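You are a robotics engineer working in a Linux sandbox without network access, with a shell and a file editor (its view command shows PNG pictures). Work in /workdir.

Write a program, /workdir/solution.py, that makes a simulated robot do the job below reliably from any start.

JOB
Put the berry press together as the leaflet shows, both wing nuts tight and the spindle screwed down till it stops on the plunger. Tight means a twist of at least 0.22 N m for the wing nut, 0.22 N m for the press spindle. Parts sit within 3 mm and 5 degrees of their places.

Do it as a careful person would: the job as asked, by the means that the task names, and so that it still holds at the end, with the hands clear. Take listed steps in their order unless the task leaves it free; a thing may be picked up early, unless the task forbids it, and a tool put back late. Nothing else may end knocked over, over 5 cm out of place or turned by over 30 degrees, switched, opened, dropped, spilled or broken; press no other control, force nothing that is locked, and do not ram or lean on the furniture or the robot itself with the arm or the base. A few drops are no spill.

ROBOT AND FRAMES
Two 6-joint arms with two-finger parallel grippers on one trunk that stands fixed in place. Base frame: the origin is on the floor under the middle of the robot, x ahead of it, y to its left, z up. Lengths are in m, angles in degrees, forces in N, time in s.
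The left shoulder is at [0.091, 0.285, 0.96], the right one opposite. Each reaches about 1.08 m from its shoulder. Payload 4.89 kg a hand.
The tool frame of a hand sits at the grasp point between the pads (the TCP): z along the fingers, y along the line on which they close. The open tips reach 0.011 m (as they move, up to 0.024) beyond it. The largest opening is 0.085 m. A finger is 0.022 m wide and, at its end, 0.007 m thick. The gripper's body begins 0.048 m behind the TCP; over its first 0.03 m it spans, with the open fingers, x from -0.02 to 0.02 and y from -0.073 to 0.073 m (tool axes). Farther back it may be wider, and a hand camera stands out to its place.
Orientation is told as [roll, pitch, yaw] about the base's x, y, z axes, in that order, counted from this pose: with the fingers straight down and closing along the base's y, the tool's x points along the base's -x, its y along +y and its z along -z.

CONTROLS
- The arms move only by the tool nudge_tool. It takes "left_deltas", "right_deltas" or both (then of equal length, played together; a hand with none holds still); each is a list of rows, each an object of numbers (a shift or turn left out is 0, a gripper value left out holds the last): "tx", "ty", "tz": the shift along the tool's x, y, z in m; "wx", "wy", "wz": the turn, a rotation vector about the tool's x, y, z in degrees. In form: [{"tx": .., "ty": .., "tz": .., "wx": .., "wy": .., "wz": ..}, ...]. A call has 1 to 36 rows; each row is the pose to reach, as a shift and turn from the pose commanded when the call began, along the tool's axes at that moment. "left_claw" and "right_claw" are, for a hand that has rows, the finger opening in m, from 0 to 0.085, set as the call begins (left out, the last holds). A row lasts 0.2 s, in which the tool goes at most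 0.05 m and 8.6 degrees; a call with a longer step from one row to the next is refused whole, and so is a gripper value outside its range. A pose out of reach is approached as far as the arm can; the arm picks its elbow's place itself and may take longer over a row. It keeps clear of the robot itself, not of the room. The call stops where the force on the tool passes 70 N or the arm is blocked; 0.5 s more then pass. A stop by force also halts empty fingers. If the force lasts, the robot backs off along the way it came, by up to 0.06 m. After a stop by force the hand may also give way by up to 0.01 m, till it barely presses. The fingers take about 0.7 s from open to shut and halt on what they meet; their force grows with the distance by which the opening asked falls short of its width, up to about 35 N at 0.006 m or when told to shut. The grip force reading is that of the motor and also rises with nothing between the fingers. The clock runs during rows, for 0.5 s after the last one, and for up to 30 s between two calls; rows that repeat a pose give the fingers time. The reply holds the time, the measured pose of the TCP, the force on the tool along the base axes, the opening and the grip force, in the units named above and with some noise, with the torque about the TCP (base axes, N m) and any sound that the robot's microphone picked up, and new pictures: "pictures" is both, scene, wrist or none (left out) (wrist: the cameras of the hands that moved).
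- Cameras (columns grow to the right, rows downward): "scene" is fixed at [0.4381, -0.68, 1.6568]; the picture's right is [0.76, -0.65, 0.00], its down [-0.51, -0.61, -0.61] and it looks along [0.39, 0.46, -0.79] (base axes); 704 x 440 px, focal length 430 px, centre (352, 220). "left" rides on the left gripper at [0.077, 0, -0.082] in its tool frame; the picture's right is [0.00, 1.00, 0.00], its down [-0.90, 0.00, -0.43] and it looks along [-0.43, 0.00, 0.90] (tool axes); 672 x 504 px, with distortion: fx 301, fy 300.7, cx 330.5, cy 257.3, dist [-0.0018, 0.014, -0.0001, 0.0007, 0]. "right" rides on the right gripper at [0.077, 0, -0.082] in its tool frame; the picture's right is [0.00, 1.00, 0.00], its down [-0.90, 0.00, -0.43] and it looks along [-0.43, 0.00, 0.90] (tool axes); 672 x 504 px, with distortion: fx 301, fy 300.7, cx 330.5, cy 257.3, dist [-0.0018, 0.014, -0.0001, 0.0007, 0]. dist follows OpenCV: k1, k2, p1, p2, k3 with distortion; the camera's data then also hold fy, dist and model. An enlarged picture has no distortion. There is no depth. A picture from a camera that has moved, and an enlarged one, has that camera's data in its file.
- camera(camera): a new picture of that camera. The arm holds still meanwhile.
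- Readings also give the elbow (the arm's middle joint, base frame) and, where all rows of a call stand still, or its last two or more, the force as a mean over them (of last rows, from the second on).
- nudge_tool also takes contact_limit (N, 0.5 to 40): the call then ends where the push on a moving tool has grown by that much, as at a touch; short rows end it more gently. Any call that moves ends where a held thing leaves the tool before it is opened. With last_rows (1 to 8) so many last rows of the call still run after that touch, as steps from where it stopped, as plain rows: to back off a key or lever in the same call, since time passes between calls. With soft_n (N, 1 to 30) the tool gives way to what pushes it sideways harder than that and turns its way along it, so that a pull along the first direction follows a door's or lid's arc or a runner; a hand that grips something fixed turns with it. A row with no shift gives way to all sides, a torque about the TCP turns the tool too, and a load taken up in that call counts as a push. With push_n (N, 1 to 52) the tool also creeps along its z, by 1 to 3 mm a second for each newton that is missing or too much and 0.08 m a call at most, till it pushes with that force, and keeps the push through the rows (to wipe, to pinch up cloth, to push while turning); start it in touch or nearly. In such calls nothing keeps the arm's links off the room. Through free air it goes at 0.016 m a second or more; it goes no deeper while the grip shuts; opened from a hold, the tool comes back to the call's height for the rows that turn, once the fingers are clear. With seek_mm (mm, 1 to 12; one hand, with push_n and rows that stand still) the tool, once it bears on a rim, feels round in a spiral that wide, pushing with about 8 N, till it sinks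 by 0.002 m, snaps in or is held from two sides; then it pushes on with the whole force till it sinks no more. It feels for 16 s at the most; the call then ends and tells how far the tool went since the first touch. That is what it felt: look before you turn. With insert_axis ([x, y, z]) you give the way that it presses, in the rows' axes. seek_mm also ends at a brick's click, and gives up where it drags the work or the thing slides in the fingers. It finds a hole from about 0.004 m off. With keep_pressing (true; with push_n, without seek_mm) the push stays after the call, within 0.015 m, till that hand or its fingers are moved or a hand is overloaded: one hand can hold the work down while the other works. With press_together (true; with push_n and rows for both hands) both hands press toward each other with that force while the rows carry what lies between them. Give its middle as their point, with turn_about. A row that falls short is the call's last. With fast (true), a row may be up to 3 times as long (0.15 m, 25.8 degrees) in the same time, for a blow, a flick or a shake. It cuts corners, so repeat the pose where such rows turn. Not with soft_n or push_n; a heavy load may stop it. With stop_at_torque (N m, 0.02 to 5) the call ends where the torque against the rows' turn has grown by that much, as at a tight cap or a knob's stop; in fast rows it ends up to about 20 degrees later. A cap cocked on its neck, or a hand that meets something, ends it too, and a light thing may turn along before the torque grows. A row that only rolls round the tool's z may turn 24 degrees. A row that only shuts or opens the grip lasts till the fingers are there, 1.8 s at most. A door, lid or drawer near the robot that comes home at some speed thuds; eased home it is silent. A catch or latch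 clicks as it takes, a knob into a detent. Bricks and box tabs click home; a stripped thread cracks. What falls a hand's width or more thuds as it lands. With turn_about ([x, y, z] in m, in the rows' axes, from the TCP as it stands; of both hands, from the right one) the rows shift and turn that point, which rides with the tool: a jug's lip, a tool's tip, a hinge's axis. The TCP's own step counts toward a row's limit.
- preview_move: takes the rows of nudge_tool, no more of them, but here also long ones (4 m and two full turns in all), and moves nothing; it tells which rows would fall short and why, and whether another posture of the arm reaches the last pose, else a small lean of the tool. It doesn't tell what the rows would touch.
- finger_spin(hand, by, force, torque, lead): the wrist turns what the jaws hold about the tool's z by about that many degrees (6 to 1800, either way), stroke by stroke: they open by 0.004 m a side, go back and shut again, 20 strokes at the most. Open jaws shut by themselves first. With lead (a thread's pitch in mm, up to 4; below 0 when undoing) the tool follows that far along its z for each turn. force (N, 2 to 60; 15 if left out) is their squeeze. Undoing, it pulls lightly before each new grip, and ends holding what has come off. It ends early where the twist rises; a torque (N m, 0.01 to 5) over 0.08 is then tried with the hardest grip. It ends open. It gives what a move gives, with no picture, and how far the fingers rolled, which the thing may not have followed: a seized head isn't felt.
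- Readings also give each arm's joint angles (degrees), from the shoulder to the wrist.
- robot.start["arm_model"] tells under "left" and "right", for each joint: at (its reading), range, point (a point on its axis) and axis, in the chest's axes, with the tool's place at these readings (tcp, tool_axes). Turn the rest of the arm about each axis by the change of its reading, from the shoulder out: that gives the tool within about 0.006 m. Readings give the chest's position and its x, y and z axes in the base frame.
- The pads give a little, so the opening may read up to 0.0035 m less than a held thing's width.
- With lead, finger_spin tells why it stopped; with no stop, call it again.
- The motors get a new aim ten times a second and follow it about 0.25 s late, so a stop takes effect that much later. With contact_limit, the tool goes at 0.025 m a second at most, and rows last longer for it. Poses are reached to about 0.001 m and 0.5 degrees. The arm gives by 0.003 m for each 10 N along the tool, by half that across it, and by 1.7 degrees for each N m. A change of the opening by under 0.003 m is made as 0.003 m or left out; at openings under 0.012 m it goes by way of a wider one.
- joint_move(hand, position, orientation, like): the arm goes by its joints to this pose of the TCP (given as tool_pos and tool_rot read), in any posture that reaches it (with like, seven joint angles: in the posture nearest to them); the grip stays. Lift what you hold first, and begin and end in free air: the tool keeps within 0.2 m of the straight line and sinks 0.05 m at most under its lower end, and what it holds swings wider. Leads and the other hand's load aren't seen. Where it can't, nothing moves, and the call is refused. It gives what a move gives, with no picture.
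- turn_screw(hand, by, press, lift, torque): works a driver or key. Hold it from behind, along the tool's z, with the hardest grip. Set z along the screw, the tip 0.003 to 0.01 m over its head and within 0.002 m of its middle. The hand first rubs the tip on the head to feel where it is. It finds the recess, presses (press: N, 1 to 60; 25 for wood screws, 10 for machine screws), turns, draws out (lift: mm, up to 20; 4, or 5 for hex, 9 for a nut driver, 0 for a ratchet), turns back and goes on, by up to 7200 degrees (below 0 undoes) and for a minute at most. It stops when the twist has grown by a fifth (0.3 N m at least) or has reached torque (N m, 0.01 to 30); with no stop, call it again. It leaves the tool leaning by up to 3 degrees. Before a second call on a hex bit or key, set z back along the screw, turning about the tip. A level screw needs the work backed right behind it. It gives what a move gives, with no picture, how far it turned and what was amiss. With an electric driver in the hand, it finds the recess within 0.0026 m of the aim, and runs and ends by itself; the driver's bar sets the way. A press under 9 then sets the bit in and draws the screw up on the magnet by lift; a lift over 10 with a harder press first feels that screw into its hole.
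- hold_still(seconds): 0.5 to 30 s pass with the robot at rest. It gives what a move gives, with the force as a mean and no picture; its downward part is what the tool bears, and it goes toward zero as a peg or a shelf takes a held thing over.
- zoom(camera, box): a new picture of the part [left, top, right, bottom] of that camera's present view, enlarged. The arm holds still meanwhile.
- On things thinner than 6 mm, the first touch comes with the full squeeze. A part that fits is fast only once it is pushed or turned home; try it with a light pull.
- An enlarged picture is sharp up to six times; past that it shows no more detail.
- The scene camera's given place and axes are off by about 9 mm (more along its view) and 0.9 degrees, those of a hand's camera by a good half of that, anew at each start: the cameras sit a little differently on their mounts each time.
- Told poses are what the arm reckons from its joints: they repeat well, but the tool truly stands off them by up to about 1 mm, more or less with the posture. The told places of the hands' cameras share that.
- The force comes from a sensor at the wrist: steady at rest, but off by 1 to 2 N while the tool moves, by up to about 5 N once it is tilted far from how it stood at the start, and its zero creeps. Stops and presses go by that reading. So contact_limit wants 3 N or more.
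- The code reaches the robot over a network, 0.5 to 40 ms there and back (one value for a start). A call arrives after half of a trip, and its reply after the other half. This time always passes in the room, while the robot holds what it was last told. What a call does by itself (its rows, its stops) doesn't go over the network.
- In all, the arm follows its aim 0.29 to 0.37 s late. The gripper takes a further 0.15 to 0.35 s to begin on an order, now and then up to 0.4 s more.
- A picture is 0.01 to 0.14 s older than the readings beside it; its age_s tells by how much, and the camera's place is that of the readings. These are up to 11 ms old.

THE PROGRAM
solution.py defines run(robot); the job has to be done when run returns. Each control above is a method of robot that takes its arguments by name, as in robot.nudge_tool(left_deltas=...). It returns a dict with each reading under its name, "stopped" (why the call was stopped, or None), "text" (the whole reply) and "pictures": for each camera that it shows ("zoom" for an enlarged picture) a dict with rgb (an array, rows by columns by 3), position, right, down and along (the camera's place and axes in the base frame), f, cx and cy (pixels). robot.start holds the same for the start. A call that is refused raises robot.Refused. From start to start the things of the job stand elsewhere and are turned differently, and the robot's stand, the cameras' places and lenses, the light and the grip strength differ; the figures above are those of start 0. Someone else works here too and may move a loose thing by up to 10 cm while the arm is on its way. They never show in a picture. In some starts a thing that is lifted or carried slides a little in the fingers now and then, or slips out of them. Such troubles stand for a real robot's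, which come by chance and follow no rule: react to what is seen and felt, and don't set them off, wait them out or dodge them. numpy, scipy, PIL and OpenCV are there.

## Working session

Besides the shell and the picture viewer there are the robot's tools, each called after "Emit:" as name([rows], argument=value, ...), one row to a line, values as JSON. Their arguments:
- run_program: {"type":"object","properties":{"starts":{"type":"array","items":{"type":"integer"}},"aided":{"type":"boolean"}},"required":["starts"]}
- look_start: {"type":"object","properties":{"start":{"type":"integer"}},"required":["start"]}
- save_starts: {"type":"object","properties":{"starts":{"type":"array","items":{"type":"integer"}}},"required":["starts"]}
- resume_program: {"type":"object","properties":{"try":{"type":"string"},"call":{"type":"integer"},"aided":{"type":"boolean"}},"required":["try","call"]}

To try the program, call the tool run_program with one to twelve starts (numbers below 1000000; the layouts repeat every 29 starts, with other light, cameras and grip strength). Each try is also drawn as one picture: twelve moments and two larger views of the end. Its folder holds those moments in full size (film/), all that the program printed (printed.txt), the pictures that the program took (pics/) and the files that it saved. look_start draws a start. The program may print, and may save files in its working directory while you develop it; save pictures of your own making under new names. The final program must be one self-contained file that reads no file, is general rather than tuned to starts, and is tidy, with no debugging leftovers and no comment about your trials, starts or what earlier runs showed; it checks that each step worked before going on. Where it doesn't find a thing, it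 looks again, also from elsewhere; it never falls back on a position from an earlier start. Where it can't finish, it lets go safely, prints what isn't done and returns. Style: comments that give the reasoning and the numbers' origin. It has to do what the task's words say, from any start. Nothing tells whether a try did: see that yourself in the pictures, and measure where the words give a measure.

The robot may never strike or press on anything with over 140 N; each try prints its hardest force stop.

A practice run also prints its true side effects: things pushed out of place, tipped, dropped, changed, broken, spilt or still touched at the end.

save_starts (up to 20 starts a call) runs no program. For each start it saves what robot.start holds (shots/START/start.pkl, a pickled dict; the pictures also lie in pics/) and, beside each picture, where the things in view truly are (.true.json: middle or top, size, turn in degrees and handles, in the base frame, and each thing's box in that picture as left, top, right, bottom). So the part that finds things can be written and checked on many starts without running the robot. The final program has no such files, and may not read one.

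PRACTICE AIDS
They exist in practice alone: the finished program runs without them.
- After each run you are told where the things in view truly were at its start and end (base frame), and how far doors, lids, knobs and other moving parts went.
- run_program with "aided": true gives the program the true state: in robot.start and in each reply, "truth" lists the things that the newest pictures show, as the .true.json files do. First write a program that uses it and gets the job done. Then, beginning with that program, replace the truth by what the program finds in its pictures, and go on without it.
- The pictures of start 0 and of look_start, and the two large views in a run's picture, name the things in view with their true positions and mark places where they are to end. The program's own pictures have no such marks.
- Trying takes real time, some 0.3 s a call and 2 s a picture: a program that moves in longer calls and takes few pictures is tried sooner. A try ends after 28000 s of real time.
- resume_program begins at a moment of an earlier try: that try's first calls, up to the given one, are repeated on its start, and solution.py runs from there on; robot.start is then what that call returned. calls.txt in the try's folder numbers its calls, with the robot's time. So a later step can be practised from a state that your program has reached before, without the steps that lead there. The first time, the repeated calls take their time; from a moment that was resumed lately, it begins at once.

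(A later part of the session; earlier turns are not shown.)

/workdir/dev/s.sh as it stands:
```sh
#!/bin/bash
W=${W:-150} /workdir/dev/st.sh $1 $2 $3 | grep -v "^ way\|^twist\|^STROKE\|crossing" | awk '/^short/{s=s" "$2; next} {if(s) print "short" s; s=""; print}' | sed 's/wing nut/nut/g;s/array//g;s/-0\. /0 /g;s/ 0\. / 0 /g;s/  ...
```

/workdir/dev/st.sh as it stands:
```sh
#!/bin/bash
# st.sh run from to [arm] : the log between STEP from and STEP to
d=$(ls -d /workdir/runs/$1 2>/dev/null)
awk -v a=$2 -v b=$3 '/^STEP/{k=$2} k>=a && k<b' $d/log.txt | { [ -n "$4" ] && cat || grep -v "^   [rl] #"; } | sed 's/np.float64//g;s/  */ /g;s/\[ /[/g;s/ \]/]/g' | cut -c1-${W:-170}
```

Emit:
run_program(starts=[42,45,51,54], aided=true)

```text
start 42: the program ran to its end; ended at 9963 s after 4330 calls; force stops 0; side effects: none; picture: runs/032_start42/film.png
truly, at the start (base frame, m): press pan middle [0.814, -0.065, 0.846], turned 6.0 degrees; oak stave middle [0.7, 0.3, 0.798], turned -90.0 degrees; oak stave middle [0.7, 0.262, 0.798], turned -90.0 degrees; oak stave middle [0.7, 0.224, 0.798], turned -90.0 degrees; oak stave middle [0.7, 0.186, 0.798], turned -90.0 degrees; oak stave middle [0.7, 0.148, 0.798], turned -90.0 degrees; oak stave middle [0.7, 0.11, 0.798], turned -90.0 degrees; oak stave middle [0.82, 0.3, 0.798], turned -90.0 degrees; oak stave middle [0.82, 0.262, 0.798], turned -90.0 degrees; oak stave middle [0.82, 0.224, 0.798], turned -90.0 degrees; oak stave middle [0.82, 0.186, 0.798], turned -90.0 degrees; oak stave middle [0.82, 0.148, 0.798], turned -90.0 degrees; oak stave middle [0.82, 0.11, 0.798], turned -90.0 degrees; wooden plunger middle [0.732, -0.549, 0.798], turned -153.0 degrees; top hoop middle [0.726, -0.342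, 0.747], turned -102.0 degrees; crossbar middle [0.871, -0.473, 0.753], turned 94.0 degrees
truly, at the end (base frame, m): 
At the first wing nut: the wing nut is no longer there.
At the first wing nut: the wing nut could not be brought to hand.
At the first wing nut: the wing nut could not be lifted.
At the first wing nut: the wing nut could not be brought to hand.
At the first wing nut: the wing nut could not be brought to hand.
At the first wing nut: the wing nut could not be brought to hand.
At the first wing nut: the wing nut could not be brought to hand.
At the first wing nut: the wing nut could not be brought to hand.
At the first wing nut: the wing nut could not be brought to hand.
At the first wing nut: the wing nut could not be brought to hand.
At the first wing nut: the wing nut could not be brought to hand.
At the first wing nut: the wing nut could not be brought to hand.
Gave up. Not done: the first wing nut, the second wing nut, the spindle

start 45: the program ran to its end; ended at 1412 s after 825 calls; force stops 0; side effects: none; picture: runs/032_start45/film.png
truly, at the start (base frame, m): press pan middle [0.875, -0.1, 0.846], turned -90.0 degrees; oak stave middle [0.75, 0.3, 0.798], turned -90.0 degrees; oak stave middle [0.75, 0.262, 0.798], turned -90.0 degrees; oak stave middle [0.75, 0.224, 0.798], turned -90.0 degrees; oak stave middle [0.75, 0.186, 0.798], turned -90.0 degrees; oak stave middle [0.75, 0.148, 0.798], turned -90.0 degrees; oak stave middle [0.75, 0.11, 0.798], turned -90.0 degrees; oak stave middle [0.87, 0.3, 0.798], turned -90.0 degrees; oak stave middle [0.87, 0.262, 0.798], turned -90.0 degrees; oak stave middle [0.87, 0.224, 0.798], turned -90.0 degrees; oak stave middle [0.87, 0.186, 0.798], turned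 -90.0 degrees; oak stave middle [0.87, 0.148, 0.798], turned -90.0 degrees; oak stave middle [0.87, 0.11, 0.798], turned -90.0 degrees; wooden plunger middle [0.784, -0.627, 0.798], turned -135.0 degrees; top hoop middle [0.782, -0.386, 0.747], turned -73.0 degrees; crossbar middle [0.921, -0.427, 0.753], turned -84.0 degrees
truly, at the end (base frame, m): press pan middle [0.781, -0.14, 0.846], turned -88.0 degrees; oak stave middle [0.766, -0.091, 0.83], turned -58.0 degrees; oak stave middle [0.826, -0.188, 0.83], turned -58.0 degrees; oak stave middle [0.794, -0.082, 0.83], turned -88.0 degrees; oak stave middle [0.798, -0.196, 0.83], turned -88.0 degrees; oak stave middle [0.769, -0.19, 0.83], turned -118.0 degrees; oak stave middle [0.747, -0.17, 0.83], turned -148.0 degrees; oak stave middle [0.739, -0.141, 0.83], turned 2.0 degrees; wooden plunger middle [0.796, -0.139, 0.838], turned -104.0 degrees; top hoop middle [0.796, -0.14, 0.875], turned -42.0 degrees; crossbar middle [0.797, -0.14, 0.933], turned -88.0 degrees; wing nut middle [0.799, -0.236, 0.948], turned -31.0 degrees; wing nut middle [0.713, 0.256, 0.749], turned 95.0 degrees; press spindle middle [0.98, -0.4, 0.797], turned -90.0 degrees
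At the second wing nut: the wing nut lies where no hand can take it.
At the second wing nut: the wing nut lies where no hand can take it.
At the second wing nut: the wing nut lies where no hand can take it.
At the second wing nut: the wing nut lies where no hand can take it.
At the second wing nut: the wing nut lies where no hand can take it.
At the second wing nut: the wing nut lies where no hand can take it.
At the second wing nut: the wing nut lies where no hand can take it.
At the second wing nut: the wing nut lies where no hand can take it.
At the second wing nut: the wing nut lies where no hand can take it.
At the second wing nut: the wing nut lies where no hand can take it.
At the second wing nut: the wing nut lies where no hand can take it.
At the second wing nut: the wing nut lies where no hand can take it.
Gave up. Not done: the second wing nut, the spindle

start 51: the program ran to its end; ended at 1470 s after 947 calls; force stops 0; side effects: none; picture: runs/032_start51/film.png
truly, at the start (base frame, m): press pan middle [0.748, -0.17, 0.846], turned 107.0 degrees; oak stave middle [0.7, 0.2, 0.798], turned -90.0 degrees; oak stave middle [0.7, 0.162, 0.798], turned -90.0 degrees; oak stave middle [0.7, 0.124, 0.798], turned -90.0 degrees; oak stave middle [0.7, 0.086, 0.798], turned -90.0 degrees; oak stave middle [0.7, 0.048, 0.798], turned -90.0 degrees; oak stave middle [0.7, 0.01, 0.798], turned -90.0 degrees; oak stave middle [0.82, 0.2, 0.798], turned -90.0 degrees; oak stave middle [0.82, 0.162, 0.798], turned -90.0 degrees; oak stave middle [0.82, 0.124, 0.798], turned -90.0 degrees; oak stave middle [0.82, 0.086, 0.798], turned -90.0 degrees; oak stave middle [0.82, 0.048, 0.798], turned -90.0 degrees; oak stave middle [0.82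, 0.01, 0.798], turned -90.0 degrees; wooden plunger middle [0.723, -0.658, 0.798], turned 34.0 degrees; top hoop middle [0.706, -0.424, 0.747], turned -97.0 degrees; crossbar middle [0.838, -0.523, 0.753], turned -101.0 degrees
truly, at the end (base frame, m): press pan middle [0.748, -0.17, 0.846], turned 107.0 degrees; oak stave middle [0.722, -0.23, 0.83], turned -103.0 degrees; oak stave middle [0.679, -0.191, 0.83], turned -163.0 degrees; oak stave middle [0.678, -0.162, 0.83], turned -13.0 degrees; oak stave middle [0.692, -0.136, 0.83], turned -43.0 degrees; oak stave middle [0.718, -0.12, 0.83], turned -73.0 degrees; oak stave middle [0.747, -0.119, 0.83], turned -103.0 degrees; oak stave middle [0.773, -0.132, 0.83], turned -133.0 degrees; oak stave middle [0.788, -0.157, 0.83], turned -163.0 degrees; oak stave middle [0.776, -0.213, 0.83], turned -42.0 degrees; oak stave middle [0.695, -0.215, 0.83], turned -133.0 degrees; wooden plunger middle [0.733, -0.174, 0.838], turned 82.0 degrees; top hoop middle [0.733, -0.174, 0.875], turned -82.0 degrees; crossbar middle [0.734, -0.173, 0.933], turned -73.0 degrees; wing nut middle [0.706, -0.081, 0.948], turned 153.0 degrees; wing nut middle [0.762, -0.267, 0.948], turned -28.0 degrees
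The press is assembled.

start 54: the program ran to its end; ended at 1909 s after 982 calls; force stops 0; side effects: none; picture: runs/032_start54/film.png
truly, at the start (base frame, m): press pan middle [0.875, -0.15, 0.846], turned -90.0 degrees; oak stave middle [0.75, 0.25, 0.798], turned -90.0 degrees; oak stave middle [0.75, 0.212, 0.798], turned -90.0 degrees; oak stave middle [0.75, 0.174, 0.798], turned -90.0 degrees; oak stave middle [0.75, 0.136, 0.798], turned -90.0 degrees; oak stave middle [0.75, 0.098, 0.798], turned -90.0 degrees; oak stave middle [0.75, 0.06, 0.798], turned -90.0 degrees; oak stave middle [0.87, 0.25, 0.798], turned -90.0 degrees; oak stave middle [0.87, 0.212, 0.798], turned -90.0 degrees; oak stave middle [0.87, 0.174, 0.798], turned -90.0 degrees; oak stave middle [0.87, 0.136, 0.798], turned -90.0 degrees; oak stave middle [0.87, 0.098, 0.798], turned -90.0 degrees; oak stave middle [0.87, 0.06, 0.798], turned -90.0 degrees; wooden plunger middle [0.743, -0.546, 0.798], turned -16.0 degrees; top hoop middle [0.744, -0.372, 0.747], turned -88.0 degrees; crossbar middle [0.887, -0.493, 0.753], turned -93.0 degrees
truly, at the end (base frame, m): press pan middle [0.798, -0.179, 0.846], turned -89.0 degrees; oak stave middle [0.783, -0.13, 0.83], turned -59.0 degrees; oak stave middle [0.862, -0.205, 0.83], turned -29.0 degrees; oak stave middle [0.811, -0.121, 0.83], turned -89.0 degrees; oak stave middle [0.813, -0.235, 0.83], turned -89.0 degrees; oak stave middle [0.785, -0.228, 0.83], turned -119.0 degrees; oak stave middle [0.756, -0.179, 0.83], turned -1.0 degrees; oak stave middle [0.763, -0.151, 0.83], turned -29.0 degrees; oak stave middle [0.84, -0.129, 0.83], turned -119.0 degrees; oak stave middle [0.861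, -0.149, 0.83], turned -149.0 degrees; wooden plunger middle [0.813, -0.179, 0.838], turned 17.0 degrees; top hoop middle [0.812, -0.178, 0.875], turned -58.0 degrees; crossbar middle [0.812, -0.179, 0.933], turned 91.0 degrees; wing nut middle [1.09, 0.102, 0.749], turned -127.0 degrees; wing nut middle [0.814, -0.275, 0.948], turned -28.0 degrees; press spindle middle [0.98, -0.45, 0.797], turned -90.0 degrees
At the second wing nut: the wing nut is no longer there.
At the second wing nut: the wing nut could not be lifted.
At the second wing nut: the wing nut is not in the fingers.
At the second wing nut: the wing nut lies where no hand can take it.
At the second wing nut: the wing nut lies where no hand can take it.
At the second wing nut: the wing nut lies where no hand can take it.
At the second wing nut: the wing nut lies where no hand can take it.
At the second wing nut: the wing nut lies where no hand can take it.
At the second wing nut: the wing nut lies where no hand can take it.
At the second wing nut: the wing nut lies where no hand can take it.
At the second wing nut: the wing nut lies where no hand can take it.
At the second wing nut: the wing nut lies where no hand can take it.
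Gave up. Not done: the second wing nut, the spindle
```

```bash
cd /workdir; for s in 42 45 51 54; do echo "== $s"; grep "^STEP 1[6-9]\|^MISHAP" runs/032_start$s/log.txt | cut -c1-90 | head -7; done; echo; W=135 dev/s.sh 032_start42 16 17 | grep -v "^ wider" | head -42
```

```text
== 42
STEP 16 call 375 real 684
MISHAP the first wing nut 0 call 383 the wing nut is no longer there 
MISHAP the first wing nut 1 call 723 the wing nut could not be brought to hand 
MISHAP the first wing nut 2 call 1058 the wing nut could not be lifted 
MISHAP the first wing nut 3 call 1424 the wing nut could not be brought to hand 
MISHAP the first wing nut 4 call 1781 the wing nut could not be brought to hand 
MISHAP the first wing nut 5 call 2151 the wing nut could not be brought to hand 
== 45
STEP 16 call 462 real 771
STEP 17 call 674 real 1325
MISHAP the second wing nut 0 call 678 the wing nut lies where no hand can take it 
MISHAP the second wing nut 1 call 690 the wing nut lies where no hand can take it 
MISHAP the second wing nut 2 call 707 the wing nut lies where no hand can take it 
MISHAP the second wing nut 3 call 718 the wing nut lies where no hand can take it 
MISHAP the second wing nut 4 call 729 the wing nut lies where no hand can take it 
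== 51
STEP 16 call 336 real 576
STEP 17 call 549 real 1213
STEP 18 call 780 real 1833
STEP 19 call 946 real 2253
== 54
STEP 16 call 396 real 701
STEP 17 call 591 real 1271
MISHAP the second wing nut 0 call 599 the wing nut is no longer there 
MISHAP the second wing nut 1 call 624 the wing nut could not be lifted 
MISHAP the second wing nut 2 call 672 the wing nut is not in the fingers 
MISHAP the second wing nut 3 call 708 the wing nut lies where no hand can take it 
MISHAP the second wing nut 4 call 741 the wing nut lies where no hand can take it 

STEP 16 call 375 real 684
sight nut 0 121 [950. 328.] [943.2 317.1 748.5 34.9 108.7 110.3] from last [0. 1.] 0.72 0.99
TAKE left nut 0 [943.2 317.1 748.5 34.9 108.7 110.3] -> [649.4 28.3 748.4 6.2 127. 127.2] grip [1.1 13.9 15.5 77.5 -52.9 49.2] 0.0
refit nut 0 122 [941.9 319.6 748.5 34.9 108.7 110.3] moved [-1.2 2.5 0.] 0.0
MISHAP the first nut 0 call 383 the nut is no longer there 
pan 123 [738.3 -84.4 739.6 0 0 8.3] moved [-0.5 0 0.1] 0.81
sight nut 0 127 [974. 264.] [975.1 249. 754. 25.8 146.5 85.4] from last [24. -63.] 0.7 0.99
TAKE left nut 0 [975.1 249. 754. 25.8 146.5 85.4] -> [655.9 29.8 748.4 29.6 -110.4 -110.4] grip [2.7 19.1 9.7 68.6 -61.6 47.6] 0.0
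refit nut 0 128 [975.4 249.6 753.8 25.7 146.6 84.] moved [0.3 0.6 -0.2] 0.66
in hand nut 0 129 [-1.2 0 -0.1 0 0 0.3] 0.35
in hand nut 0 130 [-0.1 0 -0.4 0.4 0.6 -0.] 0.42
short 3.3
refit nut 0 131 [658.7 31. 748.5 29.6 -110.7 -111.8] moved [2.8 1.2 0.1] 0.31
sight nut 0 133 [654. 52.] [645.2 40.1 748.7 57.3 101.8 112.8] from last [4. 12.] 0.72 0.99
TAKE right nut 0 [645.2 40.1 748.7 57.3 101.8 112.8] -> [661.3 -332.1 748.6 91.1 25.5 50.2] grip [3.2 16.2 14.9 73.1 109.7 -112.2]
refit nut 0 134 [644.6 38.5 748.3 56.6 100.7 113.3] moved [-0.6 -1.6 -0.4] 0.38
in hand nut 0 135 [0. 0 0 0 0 0.] 0.0
in hand nut 0 136 [0. 0 0 0 0 0.] 0.0
short 0.0
refit nut 0 137 [663.7 -328.9 748.5 91. 26.6 50.1] moved [2.5 3.2 -0.] 0.09
sight nut 0 139 [674. -342.] [676.7 -342.2 739.5 -1.4 1.3 3.2] from last [4. -2.] 0.4 0.99
sight nut 0 141 [672. -342.] [674.1 -339.6 739.5 5.7 1.2 8.7] from last [2. -2.] 0.35 0.99
sight nut 0 143 [674. -344.] [676.1 -345.4 739.5 -7.6 -0.8 0.5] from last [4. -4.] 0.27 0.99
hunt nut 0 144 6 (0.66, ([674.4, -342.3, 768.4])) (-0.01, ([542.7, -318.6, 751.7])) (-0.0, ([556.5, -371.8, 750.8])
inspect nut 0 150 6 [674.4 -342.3 768.4] [674.5 -342.1 763.3 5.3 -179.9 -0.3] tilt 180 0.66
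TAKE right nut 0 [674.5 -342.1 763.3 5.3 -179.9 -0.3] -> [670. -350. 763. 5.3 -179.9 -0.3] grip [0. 0 -6.9 0.2 0 0.] 0.02600000
refit nut 0 156 [673.6 -342.3 763.2 5.3 -179.9 -0.3] moved [-1. -0.2 -0.1] 0.83
in hand nut 0 157 [0.1 0.5 0.4 0 0.3 0.1] 0.79
in hand nut 0 158 [-0.5 0 0.4 0.1 -0.3 0.] 0.88
short -0.4
refit nut 0 159 [670.4 -350.3 763. 5.2 -179.9 0.4] moved [0.4 -0.2 0.] 0.91
hunt nut 0 160 6 (0.35, ([670., -350., 763.])) (0.61, ([672.1, -347.7, 768.6])) (-0.69, ([669.5, -346.1, 786.4])) (
inspect nut 0 166 6 [672.1 -347.7 768.6] [671.2 -350.2 763.1 5.5 -179.8 -0.7] tilt 180 0.53
TAKE right nut 0 [671.2 -350.2 763.1 5.5 -179.8 -0.7] -> [670. -350.1 763. 5.5 -179.8 -0.7] grip [0. 0.1 -6.9 0.4 -0.1 0.] 0.02600
refit nut 0 172 [670.3 -350.2 763.1 5.3 -179.8 -0.7] moved [-1. 0.1 0.] 0.84
in hand nut 0 173 [0.2 0.4 0.4 0.4 0.2 -0.1] 0.81
in hand nut 0 174 [-0.4 0.1 0.3 0.4 -0.4 -0.] 0.88
short -0.7
refit nut 0 175 [670. -350.5 762.9 5.7 -179.8 0.3] moved [0. -0.4 -0.] 0.94
hunt nut 0 176 6 (0.35, ([670. , -350.1, 763.])) (0.65, ([668.4, -347.8, 769.])) (-0.68, ([666.9, -355.7, 786.])) (
inspect nut 0 182 6 [668.4 -347.8 769.] [670.8 -350.4 763.3 5.7 -179.8 -0.2] tilt 180 0.6
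TAKE right nut 0 [670.8 -350.4 763.3 5.7 -179.8 -0.2] -> [670. -350. 763. 5.7 -179.8 -0.2] grip [0. 0 -6.9 0.1 -0.1 0.] 0.0260000
```

```bash
cd /workdir; wc -l src/*; cat src/p7*
```

```text
    40 src/p0_dev.py
   242 src/p1_geo.py
    78 src/p2_parts.py
   193 src/p3_view.py
   193 src/p4_map.py
   198 src/p5_arm.py
   242 src/p6_bench.py
   569 src/p7_hand.py
   362 src/p8_job.py
  2117 total
# ------------------------------------------------------------------------------------------------ finding the parts

FLAT = [2 * MM, 2 * MM, 0.3 * MM, 0, 0, 3]                  # the doubt about a part that rests on a known level,
ROLLING = [2 * MM, 2 * MM, 0.5 * MM, 3, 3, 3]               # about one that may have rolled or may lean,
SIGHTED = [0.7 * MM, 0.7 * MM, 0.7 * MM, 2, 2, 2]           # about one just measured from above,
THREADED = [1 * MM, 1 * MM, 2 * MM, 0.5, 0.5, 3]            # about one on its thread,
GRIPPED = [1.2 * MM, 0.4 * MM, 0.4 * MM, 0.5, 0.7, 0.5]     # about one just gripped, in tool axes,
CARRIED = [0.4 * MM, 0.3 * MM, 1.0 * MM, 1.0, 1.0, 0.5]     # and about one carried since


def sure(name):
    """The share of its edges that a model must match to count as found.

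    In the right place it matches over 0.6 of them, in a wrong one under 0.4; bright metal mirrors the table and
    loses some more.
    """
    return {'wing nut': 0.35, 'spindle': 0.45}.get(kind_of(name), 0.52)


class Eyes(Bench):
    """Finds the loose parts and measures where they are."""

    def __init__(self, robot):
        super().__init__(robot)
        self.fallen = {}                        # parts that may lie in any posture, with the pose they were meant for

    def close_up(self, arm, solids, T, margin):
        return arm.look(carry(T, middle_of(solids)), radius_of(solids) + margin)

    def refit(self, arm, name, span, doubt, yaws=(0,)):
        """Measures a known part in a close-up, near where it is believed to be; tells whether it is there."""
        solids, T = self.things[name]
        view, middle = self.close_up(arm, solids, T, span + 4 * MM), self.middle(name)
        # A post's end is part of the pan's model and lies in a hole that the crossbar's lacks: they don't hide it.
        others = self.others(name, 'table', *(('pan', 'crossbar') if name == 'post' else ()))
        edges_of = lambda v, S: visible_edges(v, solids, S, others)
        if len(edges_of(view, T)[0]) < 40:                  # it is hidden from here, so there is nothing to learn
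            log('refit', name, view.n, 'hidden')  #dev
            return True
        guesses = [pose(middle, yaw * UP) @ shifted(T, -middle) for yaw in yaws]
        rough = scan_edges([view], edges_of, guesses, square(span, 1.25 * MM))
        S, quality, _ = fit_edges([view], edges_of, rough, doubt, reach=1.5 * MM)
        log('refit', name, view.n, show(S), 'moved', ((S - T)[:3, 3] * 1000).round(1), round(quality, 2))  #dev
        if quality > sure(name):
            self.place(name, S)
        return quality > sure(name)

    def triangulate(self, arm, name, yaws=(0,)):
        """Measures a part under the upright hand from two sides: it lies where the two lines of sight cross."""
        weights, pulls = [], []
        for again in (False, True):
            if again:
                arm.roll(-120 if arm.posture(arm.aim)[1] < 40 else 120)
            if not self.refit(arm, name, 4 * MM, THREADED, yaws):
                raise Trouble(f'the {kind_of(name)} is not where it should be')
            sight = unit(self.middle(name) - carry(arm.pose, CAMERA[:3, 3]))
            weights.append(np.eye(3) - np.outer(sight, sight))
            pulls.append(weights[-1] @ self.middle(name))
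        self.place(name, shifted(self.at(name), np.linalg.solve(sum(weights), sum(pulls)) - self.middle(name)))
        log('   crossing', show(self.at(name)))  #dev

    def nearest(self, point):
        return min((self.right, self.left), key=lambda arm: flat_distance(point, arm.base))

    def spot(self, views, name, allowed=True):
        """Where the pictures suggest that a part stands, clear of all that is known; or None."""
        own = (name, 'block') if name == 'spindle' else (name,)
        return spot(views, kind_of(name), self.table, allowed & (self.room(*own) > 6 * MM), self.others('table', *own))

    def sight(self, name, distance=0.14):
        """Looks for a part that stands near where it was, from up to three sides; tells whether it is there."""
        solids, kind, last = self.things[name][0], kind_of(name), self.middle(name)
        arm, others = self.nearest(last), self.others(name, 'table')
        edges_of = lambda v, S: visible_edges(v, solids, S, others)
        for T in islice(self.viewpoints(arm, last, 0.16 + radius_of(solids)), 3):
            if not self.travel(arm, T, WIDE_OPEN):
                continue
            rough = self.spot([arm.look()], name, flat_distance(MAP, last) < distance)
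            if rough is None:
                continue
            rests, doubt = postures(kind, rough), ROLLING if kind == 'wing nut' else FLAT
            view = self.close_up(arm, solids, rests[0][0], 15 * MM)
            guesses = [scan_edges([view], edges_of, turns, square(9 * MM, 1.5 * MM)) for turns in rests]
            T, quality, _ = max((fit_edges([view], edges_of, T, doubt) for T in guesses), key=itemgetter(1))
            shown = len(edges_of(view, T)[0]) / (1 + len(visible_edges(view, solids, T)[0]))
            log('sight', name, view.n, show(rough)[:2], show(T), 'from last', ((rough[:3, 3] - last)[:2] * 1000).round(), round(quality, 2), round(shown, 2))  #dev
            if quality > max(sure(name), 0.42) and shown > 0.6:
                self.place(name, T)
                return True
        return False

    def search(self, name, views):
        """Tries the likeliest places for a standing part in pictures of the table, till a close look confirms one."""
        allowed = True
        for _ in range(6):
            rough = self.spot(views, name, allowed)
            if rough is None:
                break
            log('candidate', name, show(rough)[:2], round(spot.score, 2))  #dev
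            self.place(name, postures(kind_of(name), rough)[0][0])
            if self.sight(name, 40 * MM):
                return True
            allowed = allowed & (flat_distance(MAP, rough[:3, 3]) > 40 * MM)
        return False

    def evidence(self, name, views, grid):
        """For each point of a grid, how strongly the pictures speak for (up to 1) or against the part being there.

        The part's tone is no news where it may belong to a known thing or to the floor, and another tone says
        nothing against a point that is hidden.
        """
        tones, points, pan = TONES[kind_of(name)], grid.reshape(-1, 3), self.at('pan')
        things = self.others(name, 'table', 'leaflet')
        alike = [(POSTS, pan)] + [self.things[other] for other in self.things
                                  if other != name and tones & TONES.get(kind_of(other), set())]
        votes, seen = [], np.zeros(len(points))
        for view in views:
            tone = np.max([view.tone(tone) for tone in tones], 0)
            if 'oak' in tones:                              # lit from straight above, oak is as pale as the table
                tone = np.maximum(tone, view.tone('table') * (1 - open_share(view, [(PAN_INSIDE, pan)])))
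            tone = cv2.medianBlur(tone.astype('f4'), 5)
            at = view.pixels(points).reshape(len(grid), -1, 2)
            clear = (view.inside(at) * sample(open_share(view), at)).ravel()
            behind = view.eye + (points - view.eye) * ((view.eye[2] - self.table) / (view.eye[2] - points[:, 2:]))
            news = sample(tone * open_share(view, alike), at).ravel() * self.top[cell_of(behind)]
            votes.append((clear * (news - 1.5 * (1 - sample(tone, at).ravel()))).astype('f4'))
            seen += clear
        score = np.sum(votes, 0) / np.maximum(seen, 3)
        # What is hidden is only worked out where that could turn the vote.
        open_vote = np.flatnonzero((score < 0) & (np.max(votes, 0) > 0.3))
        for view, vote in zip(views, votes):
            against = open_vote[vote[open_vote] < 0]
            vote[against[hidden(points[against], view.eye, things, 0)]] = 0
        score = np.maximum(np.sum(votes, 0) / np.maximum(seen, 3), -1)
        for solids, T in things:                            # the models lack the slots and sockets: a mild vote against
            local, corners = carry(inv(T), points), corners_of(solids)
            near = np.flatnonzero(((local > corners.min(0)) & (local < corners.max(0))).all(1))
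            score[near[within(solids, local[near])]] = -0.3
        return score.reshape(grid.shape[:3])

    def inspect(self, name, rough):
        """Looks at a place from all sides and fits the part there in whatever posture; gives a quality and a pose."""
        self.place(name, rough)
        solids, middle = self.things[name][0], self.middle(name)
        arm, radius = self.nearest(middle), radius_of(solids) + 20 * MM
        views = [arm.look(middle, radius) for _ in self.circle(arm, middle, 0.18 + radius)]
        if len(views) < 2:
            return 0.0, rough
        grid = lattice([*middle[:2] - radius, max(middle[2] - radius, self.table + MM)], middle + radius, radius / 35)
        guesses = [rough] + [T for _, T in likely_poses(solids, grid, self.evidence(name, views, grid), 16)]
        quality, T = best_fit(views, solids, guesses, self.others(name, 'table', 'leaflet'), self.table)
        log('inspect', name, views[0].n, len(views), show(rough)[:3], show(T), 'tilt %.0f' % angle_between(T[:3, 2], UP), round(quality, 2))  #dev
        return quality, turned_over(solids, T) if kind_of(name) in ('stave', 'hoop') and T[2, 2] < 0 else T

    def hunt(self, name, views, low, high):
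        """Looks for a part in any posture between two corners on the map; tells whether it was found."""
        solids, last = self.things[name]
        top = carry(last, corners_of(solids))[:, 2].max() + 20 * MM         # it has not fallen upward
        grid = lattice([*low[:2], self.table + 2 * MM], [*high[:2], top], 4 * MM)
        score = self.evidence(name, views, grid)
        # It may also have dropped into its place, where the colours show little of it.
        suspects = [(0.35, self.fallen[name])] if name in self.fallen else []
        for _ in range(3):
            suspects += likely_poses(solids, grid, score, 1)
            score[np.linalg.norm(grid - carry(suspects[-1][1], middle_of(solids)), axis=-1) < radius_of(solids)] = -1
        log('hunt', name, views[0].n, len(views), *[(round(float(m), 2), show(T)[:3]) for m, T in suspects])  #dev
        best = (sure(name), None)
        for merit, rough in sorted(suspects, key=first, reverse=True):
            if merit > 0.05 and best[0] < sure(name) + 0.1:
                best = max(best, self.inspect(name, rough), key=first)
        self.place(name, last if best[1] is None else best[1])
        if best[1] is not None:
            self.fallen.setdefault(name, last)
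        return best[1] is not None

    def locate(self, name):
        """Measures a loose part afresh, as it may have been moved or have fallen; if need be all the table is searched."""
        if name not in self.fallen and (kind_of(name) == 'stave' or self.sight(name)):
            return                                          # a stave in its slot is measured from just over it
        under = np.array([*self.middle(name)[:2], self.table + 30 * MM])
        arm = self.nearest(under)
        views = [arm.look() for _ in self.circle(arm, under, 0.3)]
        if views and self.hunt(name, views, under - 0.22, under + 0.22):
            return
        views = self.survey(self.left) + self.survey(self.right)
        if not self.hunt(name, views, MAP[self.top].min(0), MAP[self.top].max(0)):
            raise Trouble(f'the {kind_of(name)} was not found')


# ------------------------------------------------------------------------------------------------ grips

class Grip:
    """A way to hold a part: the tool's pose in the part's frame.

    The point `at` (mm) comes to lie between the pads, `depth` mm behind their tips. At yaw 0 the fingers close
    along the frame's y; `tilt` swings them about that line. `spare` is the gap at each pad before they close in to
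    `shut`; under the width `least` the grip has failed. A grip that `feels` first sets the fingertips on the table.
    `cost` is how many mm of room it is worth to use another grip.
    """

    def __init__(self, at, yaw, width, depth, tilt=0, aside=0, spare=5, frame=np.eye(4), cost=0.0, least=None, shut=0,
                 feels=False):
        self.width, self.opening, self.shut = width * MM, (width + 2 * spare) * MM, shut * MM
        self.least = (width - 4.5 if least is None else least) * MM      # the pads give by up to 3.5 mm
        self.pose = (frame @ pose(np.array(at) * MM) @ spin(yaw) @ DOWN @ pose(turn=tilt * Y)
                     @ pose([aside * MM, 0, depth * MM - tip_reach(self.width)]))
        self.cost, self.feels = cost + abs(tilt) / 5, feels

    def holds(self, arm):
        return self.least < arm.width < self.width + 4 * MM


def tilts(*angles):
    return [0] + [side * angle for angle in angles for side in (1, -1)]


def low_grip(frame, yaw, width, tilt, **more):
    """A grip on a small thing that lies at the origin of `frame`, with the pads 1 mm over that level.

    A tilted pad reaches down with one corner only, so that corner goes beside the thing's middle.
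    """
    lean, aside = np.radians(abs(tilt)), np.sign(tilt) * min(6.0, abs(tilt) / 4)
    height = 1 + (11 - abs(aside)) * np.sin(lean) + 2 * np.cos(lean)
    return Grip((0, 0, height), yaw, width, 2, tilt, aside, frame=frame, **more)


def nut_raises(T):
    """Grips across the wing tips of a nut on its side, leaning toward its top so that they serve when it stands.

    A pad needs 4 mm of hold on a tip, and a wing that rests on the table is only 5 mm high: then it may lean little.
    The fingers close just far enough for their full force, so that a nut that slips is not flung.
    """
    under = pose(T[:3, 3] - NUT_RADIUS * MM * UP, (bearing(T[:3, 2]) - 90) * UP) @ pose([0, WING_TIP * MM, 0])
    return [low_grip(inv(T) @ under, 90 * side, NUT_SPAN, side * tilt, least=42, shut=NUT_SPAN - 7, feels=True)
            for side in (1, -1) for tilt in ((15, 20) if abs(T[2, 0]) > 0.1 else (15, 20, 27, 35))]


# Grips on standing parts. The staves by the posts are held by their edges, as no finger fits between stave and post;
# the others by their faces, as no finger fits between two staves.
STAVE_EDGES = [Grip((0, 0, 86), yaw, 22, 10) for yaw in (0, 180)]
STAVE_FACES = [Grip((0, 0, 86), yaw, 12, 10, tilt, spare=4) for yaw in (90, -90) for tilt in tilts(10, 20, 30)]
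HOOP_GRIPS = [Grip((0, 57.5, 8), yaw, 23, 6, frame=T) for T in all_round(np.eye(4)) for yaw in (0, 180)] + \
             [low_grip(T @ pose([0, 57.5 * MM, MM]), yaw, 23, tilt, cost=4)
              for T in all_round(np.eye(4)) for yaw in (0, 180) for tilt in tilts(15, 30)[1:]]
< truncated lines 256-310 >
...into one: a slot is 18 mm deep, the
# spindle's block 36 mm.
LIFTS = {'stave': 28 * MM, 'spindle': 42 * MM, 'hoop': 20 * MM, 'plunger': 20 * MM, 'crossbar': 20 * MM,
         'wing nut': 20 * MM}
# Where a part is tried if it bears on a rim: two rings, spaced by about the play that the fits have.
PECKS = [0 * X] + [r * MM * toward(a + turn) for r, turn in ((1.3, 0), (2.5, 30)) for a in (0, 180, 60, 240, 120, 300)]

Move = namedtuple('Move', 'arm name grip goal drop')        # the part is lowered into its goal from `drop` above it


class Hands(Eyes):
    """Taking, carrying and setting down."""

    def __init__(self, robot):
        super().__init__(robot)
        self.slots = []                         # the poses of the staves in the racks
        self.move = None                        # the move under way
        self.origin = None                      # where its part can be put back, from being lifted till being seated
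        self.held = None                        # the tool's pose in the frame of the part that it holds
        self.missed = []                        # tool poses at which a grip has failed: others are tried first

    def ease(self, arm, T, grip, rise, ignore):
        """How much room (mm) the open hand has at a pose and on its way there; None if it can't work there."""
        poses = [T, backed(T, 20 * MM), backed(T)]
        if not all(arm.reaches(S) for S in poses + [shifted(T, rise * UP)]):
            return None
        if self.gap(arm, T, grip.opening, ignore=[ignore]) < 0.5 * MM:
            return None
        gap = min(self.gap(arm, S, grip.opening, ignore=(ignore, 'table')) for S in poses)
        failures = sum(abs(T - S).max() < 0.03 for S in self.missed)
        return None if gap < 1.5 * MM else min(gap / MM, 10) - abs(arm.posture(T)[1]) / 100 - 6 * failures

    def takes(self, arm, name, start, grips):
        """The grips that can take a part at `start`, each with its worth, the best first."""
        rooms = [(self.ease(arm, start @ grip.pose, grip, LIFTS[kind_of(name)], name), grip) for grip in grips]
        return sorted(((room - grip.cost, grip) for room, grip in rooms if room is not None), key=first, reverse=True)

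    def plan(self, arm, name, takes, goals, drop):
        """The move that leaves the most room where the part is taken and where it is put, or None."""
        best = (-np.inf, None)
        for worth, grip in takes:
            for goal in goals if worth + 9.5 > best[0] else ():
                room = self.ease(arm, goal @ grip.pose, grip, drop, name)
                if room is not None:
                    best = max(best, (worth + room, Move(arm, name, grip, goal, drop)), key=first)
        return best[1]

    def clear_spots(self, name, radius, arms):
        """A few places on the table with `radius` free round them, the handiest for the given arms first."""
        room, edge, cells = (a[::5, ::5] for a in (self.room(name), self.room(*self.things), MAP + self.table * UP))
        cost = np.max([flat_distance(cells, arm.base) for arm in arms], 0) + flat_distance(cells, self.middle(name)) / 8
        # A small thing may skid 30 mm when a grip fails, so room is worth a longer way, most of all at the edge.
        cost -= 1.5 * np.minimum(room - radius, 30 * MM) + 3 * np.minimum(edge - radius, 45 * MM)
        chosen, fit = [], (room > radius) & (edge > max(radius, 50 * MM))
        for p in cells[fit][cost[fit].argsort()]:
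            if all(flat_distance(p, q) > 60 * MM for q in chosen):
                chosen.append(p)
                if len(chosen) == 14:
                    break
        return chosen

    def places(self, arm, name, posture):
        """The places where a part can be put down in a posture, each as a list of poses turned all round."""
        solids, kind, stands = self.things[name][0], kind_of(name), posture[2, 2] > 0.99
        if stands and kind == 'spindle':
            return [all_round(shifted(self.at('block'), SPINDLE_FOOT * MM * UP))]
        corners = carry(posture, corners_of(solids))
        posture = shifted(posture, -carry(posture, middle_of(solids)) * [1, 1, 0] - corners[:, 2].min() * UP)
        radius = flat_distance(carry(posture, corners_of(solids)), 0 * X).max() + 10 * MM
        spots = [[T @ posture for T in all_round(pose(p))] for p in self.clear_spots(name, radius, (arm, self.right))]
        if stands and kind == 'stave':
            rest = self.others(name, 'table', 'rack 0', 'rack 1')
            empty = [T for T in self.slots if least_gap(carry(T, skin(solids)), 0, rest) > 8 * MM]
            spots = [all_round(T, 180) for T in sorted(empty, key=lambda T: flat_distance(T[:3, 3], self.right.base))] + spots
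        return spots

    def ways(self, name, start):
        """Sets of grips for a part at `start`, each with a posture to put it down in: standing if that can be done."""
        kind = kind_of(name)
        if start[2, 2] > 0.99:
            yield STANDING_GRIPS[kind], np.eye(4)
        lies = kind == 'wing nut' and abs(start[2, 2]) < 0.2 and start[2, 3] < self.table + (NUT_RADIUS + 3) * MM
        grips = any_grips(kind, start, self.table)
        if kind != 'wing nut':
            yield grips, np.eye(4)
        elif lies:
            yield nut_raises(start), np.eye(4)
        else:
            yield grips, NUT_LYING
        if start[2, 2] <= 0.99:
            yield grips, start

    def moves(self, name, start, wanted=lambda T: True):
        """The moves that take a part from `start` to a wanted pose on the table, the handiest first."""
        for grips, posture in self.ways(name, start):
            grips = [grip for grip in grips if (posture @ grip.pose)[2, 2] < -0.2]       # fingers downward at the goal
            for arm in (self.right, self.left):
                takes = self.takes(arm, name, start, grips)[:40]
                for goals in self.places(arm, name, posture) if takes else ():
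                    goals = list(filter(wanted, goals))
                    while move := self.plan(arm, name, takes, goals, LIFTS[kind_of(name)]):
                        yield move
                        goals = [T for T in goals if T is not move.goal]

    def take(self, move, lift=True):
        """Grips a part and lifts it."""
        (arm, name, grip, *_), self.move = move, move
        log('TAKE', arm.side, name, show(self.at(name)), '->', show(move.goal), 'grip', show(grip.pose), grip.opening)  #dev
        self.missed.append(self.at(name) @ grip.pose)
        if not self.travel(arm, backed(self.missed[-1]), grip.opening):
            raise Trouble(f'there is no free way to the {kind_of(name)}')
        if not self.refit(arm, name, 2.5 * MM, SIGHTED if grip.feels else FLAT):
            raise Trouble(f'the {kind_of(name)} is no longer there')
        pick = self.at(name) @ grip.pose
        arm.move(backed(pick, 20 * MM))
        if not arm.move(pick, contact_limit=6) and np.linalg.norm((arm.pose - pick)[:3, 3]) > 2 * MM:
            raise Trouble(f'the fingers met something at the {kind_of(name)}')
        if grip.feels:
            arm.touch_down()
        arm.claw(grip.shut)
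        self.check_grip()
        self.held = inv(self.at(name)) @ arm.pose
        if lift:
            guard = {'contact_limit': 12} if name in self.fallen else {}    # it may be caught under something
            if not arm.move(shifted(arm.aim, LIFTS[kind_of(name)] * UP), shift=15 * MM, **guard):
                raise Trouble(f'the {kind_of(name)} could not be lifted')
            self.origin = self.at(name)
            self.check_grip()
        self.missed.pop()
        self.in_hand(GRIPPED)

    def check_grip(self):
        if not self.move.grip.holds(self.move.arm):
            raise Trouble(f'the {kind_of(self.move.name)} is not in the fingers')

    def in_hand(self, doubt, slides=(0,)):
        """Measures how the part sits in the fingers; it may have slid out of them by any of the `slides` (mm)."""
        (arm, name, *_), held = self.move, self.held
        solids, others = self.things[name][0], self.others(name, 'table', 'block')
        view = self.close_up(arm, solids, arm.pose @ inv(held), 10 * MM)

        def edges_of(v, tool):
            points, tangents = visible_edges(v, solids, tool @ inv(held), others)
            return carry(inv(held), points), tangents @ held[:3, :3]

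        def fit(guess, price):
            """The less likely a guess is, the better it has to fit; and it gains nothing by hiding edges."""
            tool, quality, _ = fit_edges([view], edges_of, guess, doubt, arm.pose[:3, :3], 1.2 * MM)
            return quality * min(len(edges_of(view, tool)[0]) / expected, 1) - price, tool

        expected = len(edges_of(view, arm.pose)[0])
        if expected < 40:                                   # it is hidden from here, so there is nothing to learn
            log('in hand hidden', name, view.n)  #dev
            return
        quality, tool = max((fit(backed(arm.pose, -slide * MM), 0.006 * slide) for slide in slides), key=first)
        log('in hand', name, view.n, show(inv(arm.pose) @ tool), round(quality, 2))  #dev
        # What flat pads leave free: sliding along them, swinging about their line, and rolling if the hold is round.
        jogs = [T for s in tilts(3, 6, 10)[1:]
                for T in (pose(s * MM * X), pose(s * MM * UP), pose(turn=s * Y), inv(held) @ spin(s) @ held)]
        for price in (0.1, 0.15):
            if quality < sure(name) + 0.15:
                quality, tool = max([(quality, tool)] + [fit(tool @ T, price) for T in jogs], key=first)
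                log('   wider', show(inv(arm.pose) @ tool), round(quality, 2))  #dev
        if quality > sure(name) - 0.1:
            self.held = held @ inv(tool) @ arm.pose
        elif kind_of(name) != 'wing nut':                   # the fingers leave too little of a nut in view to be sure
            raise Trouble(f'the {kind_of(name)} has shifted in the fingers')

    def bring(self, goal):
        """Carries the held part to a pose in free air and lines it up there."""
        arm, name, *_ = self.move
        solids, _ = self.things.pop(name)
        try:
            if not self.travel(arm, goal @ self.held, load=carry(inv(self.held), skin(solids))):
                raise Trouble(f'there is no free way for the {kind_of(name)}')
        finally:
            self.place(name, arm.pose @ inv(self.held))
        self.check_grip()
        self.in_hand(CARRIED, range(0, 9, 2))
        arm.settle(goal @ self.held)

    def lower(self, goal):
        """Lowers the held part till something bears it; tells how far short of the goal that was."""
        (arm, name, *_), T = self.move, goal @ self.held
        # The arm gives by 3 mm for 10 N, so a part that is borne keeps the hand short of an aim below the goal.
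        for depth in (2.5 * MM, 5 * MM, 8 * MM):
            borne = not arm.move(shifted(T, -depth * UP), contact_limit=9) or (arm.pose - T)[2, 3] > MM - depth
            if borne:
                break
        log('short %.1f' % ((arm.pose - T)[2, 3] * 1000))  #dev
        self.place(name, arm.pose @ inv(self.held))
        self.check_grip()
        if not borne:
            raise Trouble(f'nothing bears the {kind_of(name)}')
        return (arm.pose - T)[2, 3]

    def seat(self, goal, drop, slack):
        """Sets the held part into its place; if it stops more than `slack` short, it is lifted and tried beside."""
        arm, name, *_ = self.move
        self.bring(shifted(goal, drop * UP))
        short = None
        for offset in PECKS:
            if short is not None:
                arm.move(shifted(arm.aim, 3 * MM * UP))
                arm.settle(shifted(goal, offset + (short + 3 * MM) * UP) @ self.held)
            short = self.lower(shifted(goal, offset))
            if short < slack:
                self.place(name, shifted(goal, offset))
                self.origin = None
                return
        arm.move(shifted(goal, drop * UP) @ self.held, shift=15 * MM)
        raise Trouble(f'the {kind_of(name)} would not go into its place')

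    def let_go(self, opening):
        arm = self.move.arm
        arm.claw(opening)
        self.held = self.origin = None
        if arm.reaches(backed(arm.aim)):
            arm.move(backed(arm.aim), shift=15 * MM)

    def transfer(self, move, slack):
        """Takes a part to its goal, lets go of it and looks whether it stays there."""
        self.take(move)
        self.seat(move.goal, move.drop, slack)
        self.let_go(move.grip.opening)
        if self.refit(move.arm, move.name, 2.5 * MM, ROLLING) and move.goal[2, 2] > 0.99:
            self.fallen.pop(move.name, None)
        elif move.name in self.fallen or kind_of(move.name) != 'wing nut':  # `sight` knows how a nut tips over
            self.fallen[move.name] = move.goal
        self.move = None

    def empty_hand(self):
        """After a mishap: a part that is still in the fingers goes back to where it came from."""
        if self.move is None:
            return
        arm, name, grip, goal, _ = self.move
        if self.held is not None or kind_of(name) == 'stave':
            self.fallen[name] = goal
        if self.origin is not None and grip.holds(arm):
            self.fallen[name] = self.origin
            try:
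                self.seat(self.origin, LIFTS[kind_of(name)], np.inf)
            except Trouble:                                 # then it is set on whatever is under it
                if grip.holds(arm):
                    arm.move(shifted(arm.aim, (self.table - arm.aim[2, 3]) * UP), contact_limit=6)
        self.let_go(max(grip.opening, arm.width))
        self.move = None

    def prepare(self, name, plan_for):
        """Moves a part about the table till `plan_for` its pose finds a move that builds it in; gives that move."""
        solids = self.things[name][0]
        ready = lambda T: T[2, 2] > 0.99 and plan_for(T)
        last_move = lambda T: next(self.moves(name, T, ready), None)
        searches = (last_move, lambda T: next((m for m in islice(self.moves(name, T), 120) if last_move(m.goal)), None),
                    lambda T: next(self.moves(name, T), None) if name in self.fallen else None)
        for _ in range(8):
            starts = [self.at(name)]
            if move := ready(starts[0]):
                return move
            if kind_of(name) == 'stave' and starts[0][2, 2] < 0.8:
                starts.append(turned_over(solids, starts[0]))
            for search, T in product(searches, starts):
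                if move := search(T):
                    self.place(name, T)
                    self.transfer(move, 14 * MM)            # a stave on the rim of a slot would be 18 mm short
                    self.locate(name)
                    break
            else:
                raise Trouble(f'the {kind_of(name)} lies where no hand can take it')
        raise Trouble(f'the {kind_of(name)} could not be brought to hand')
```

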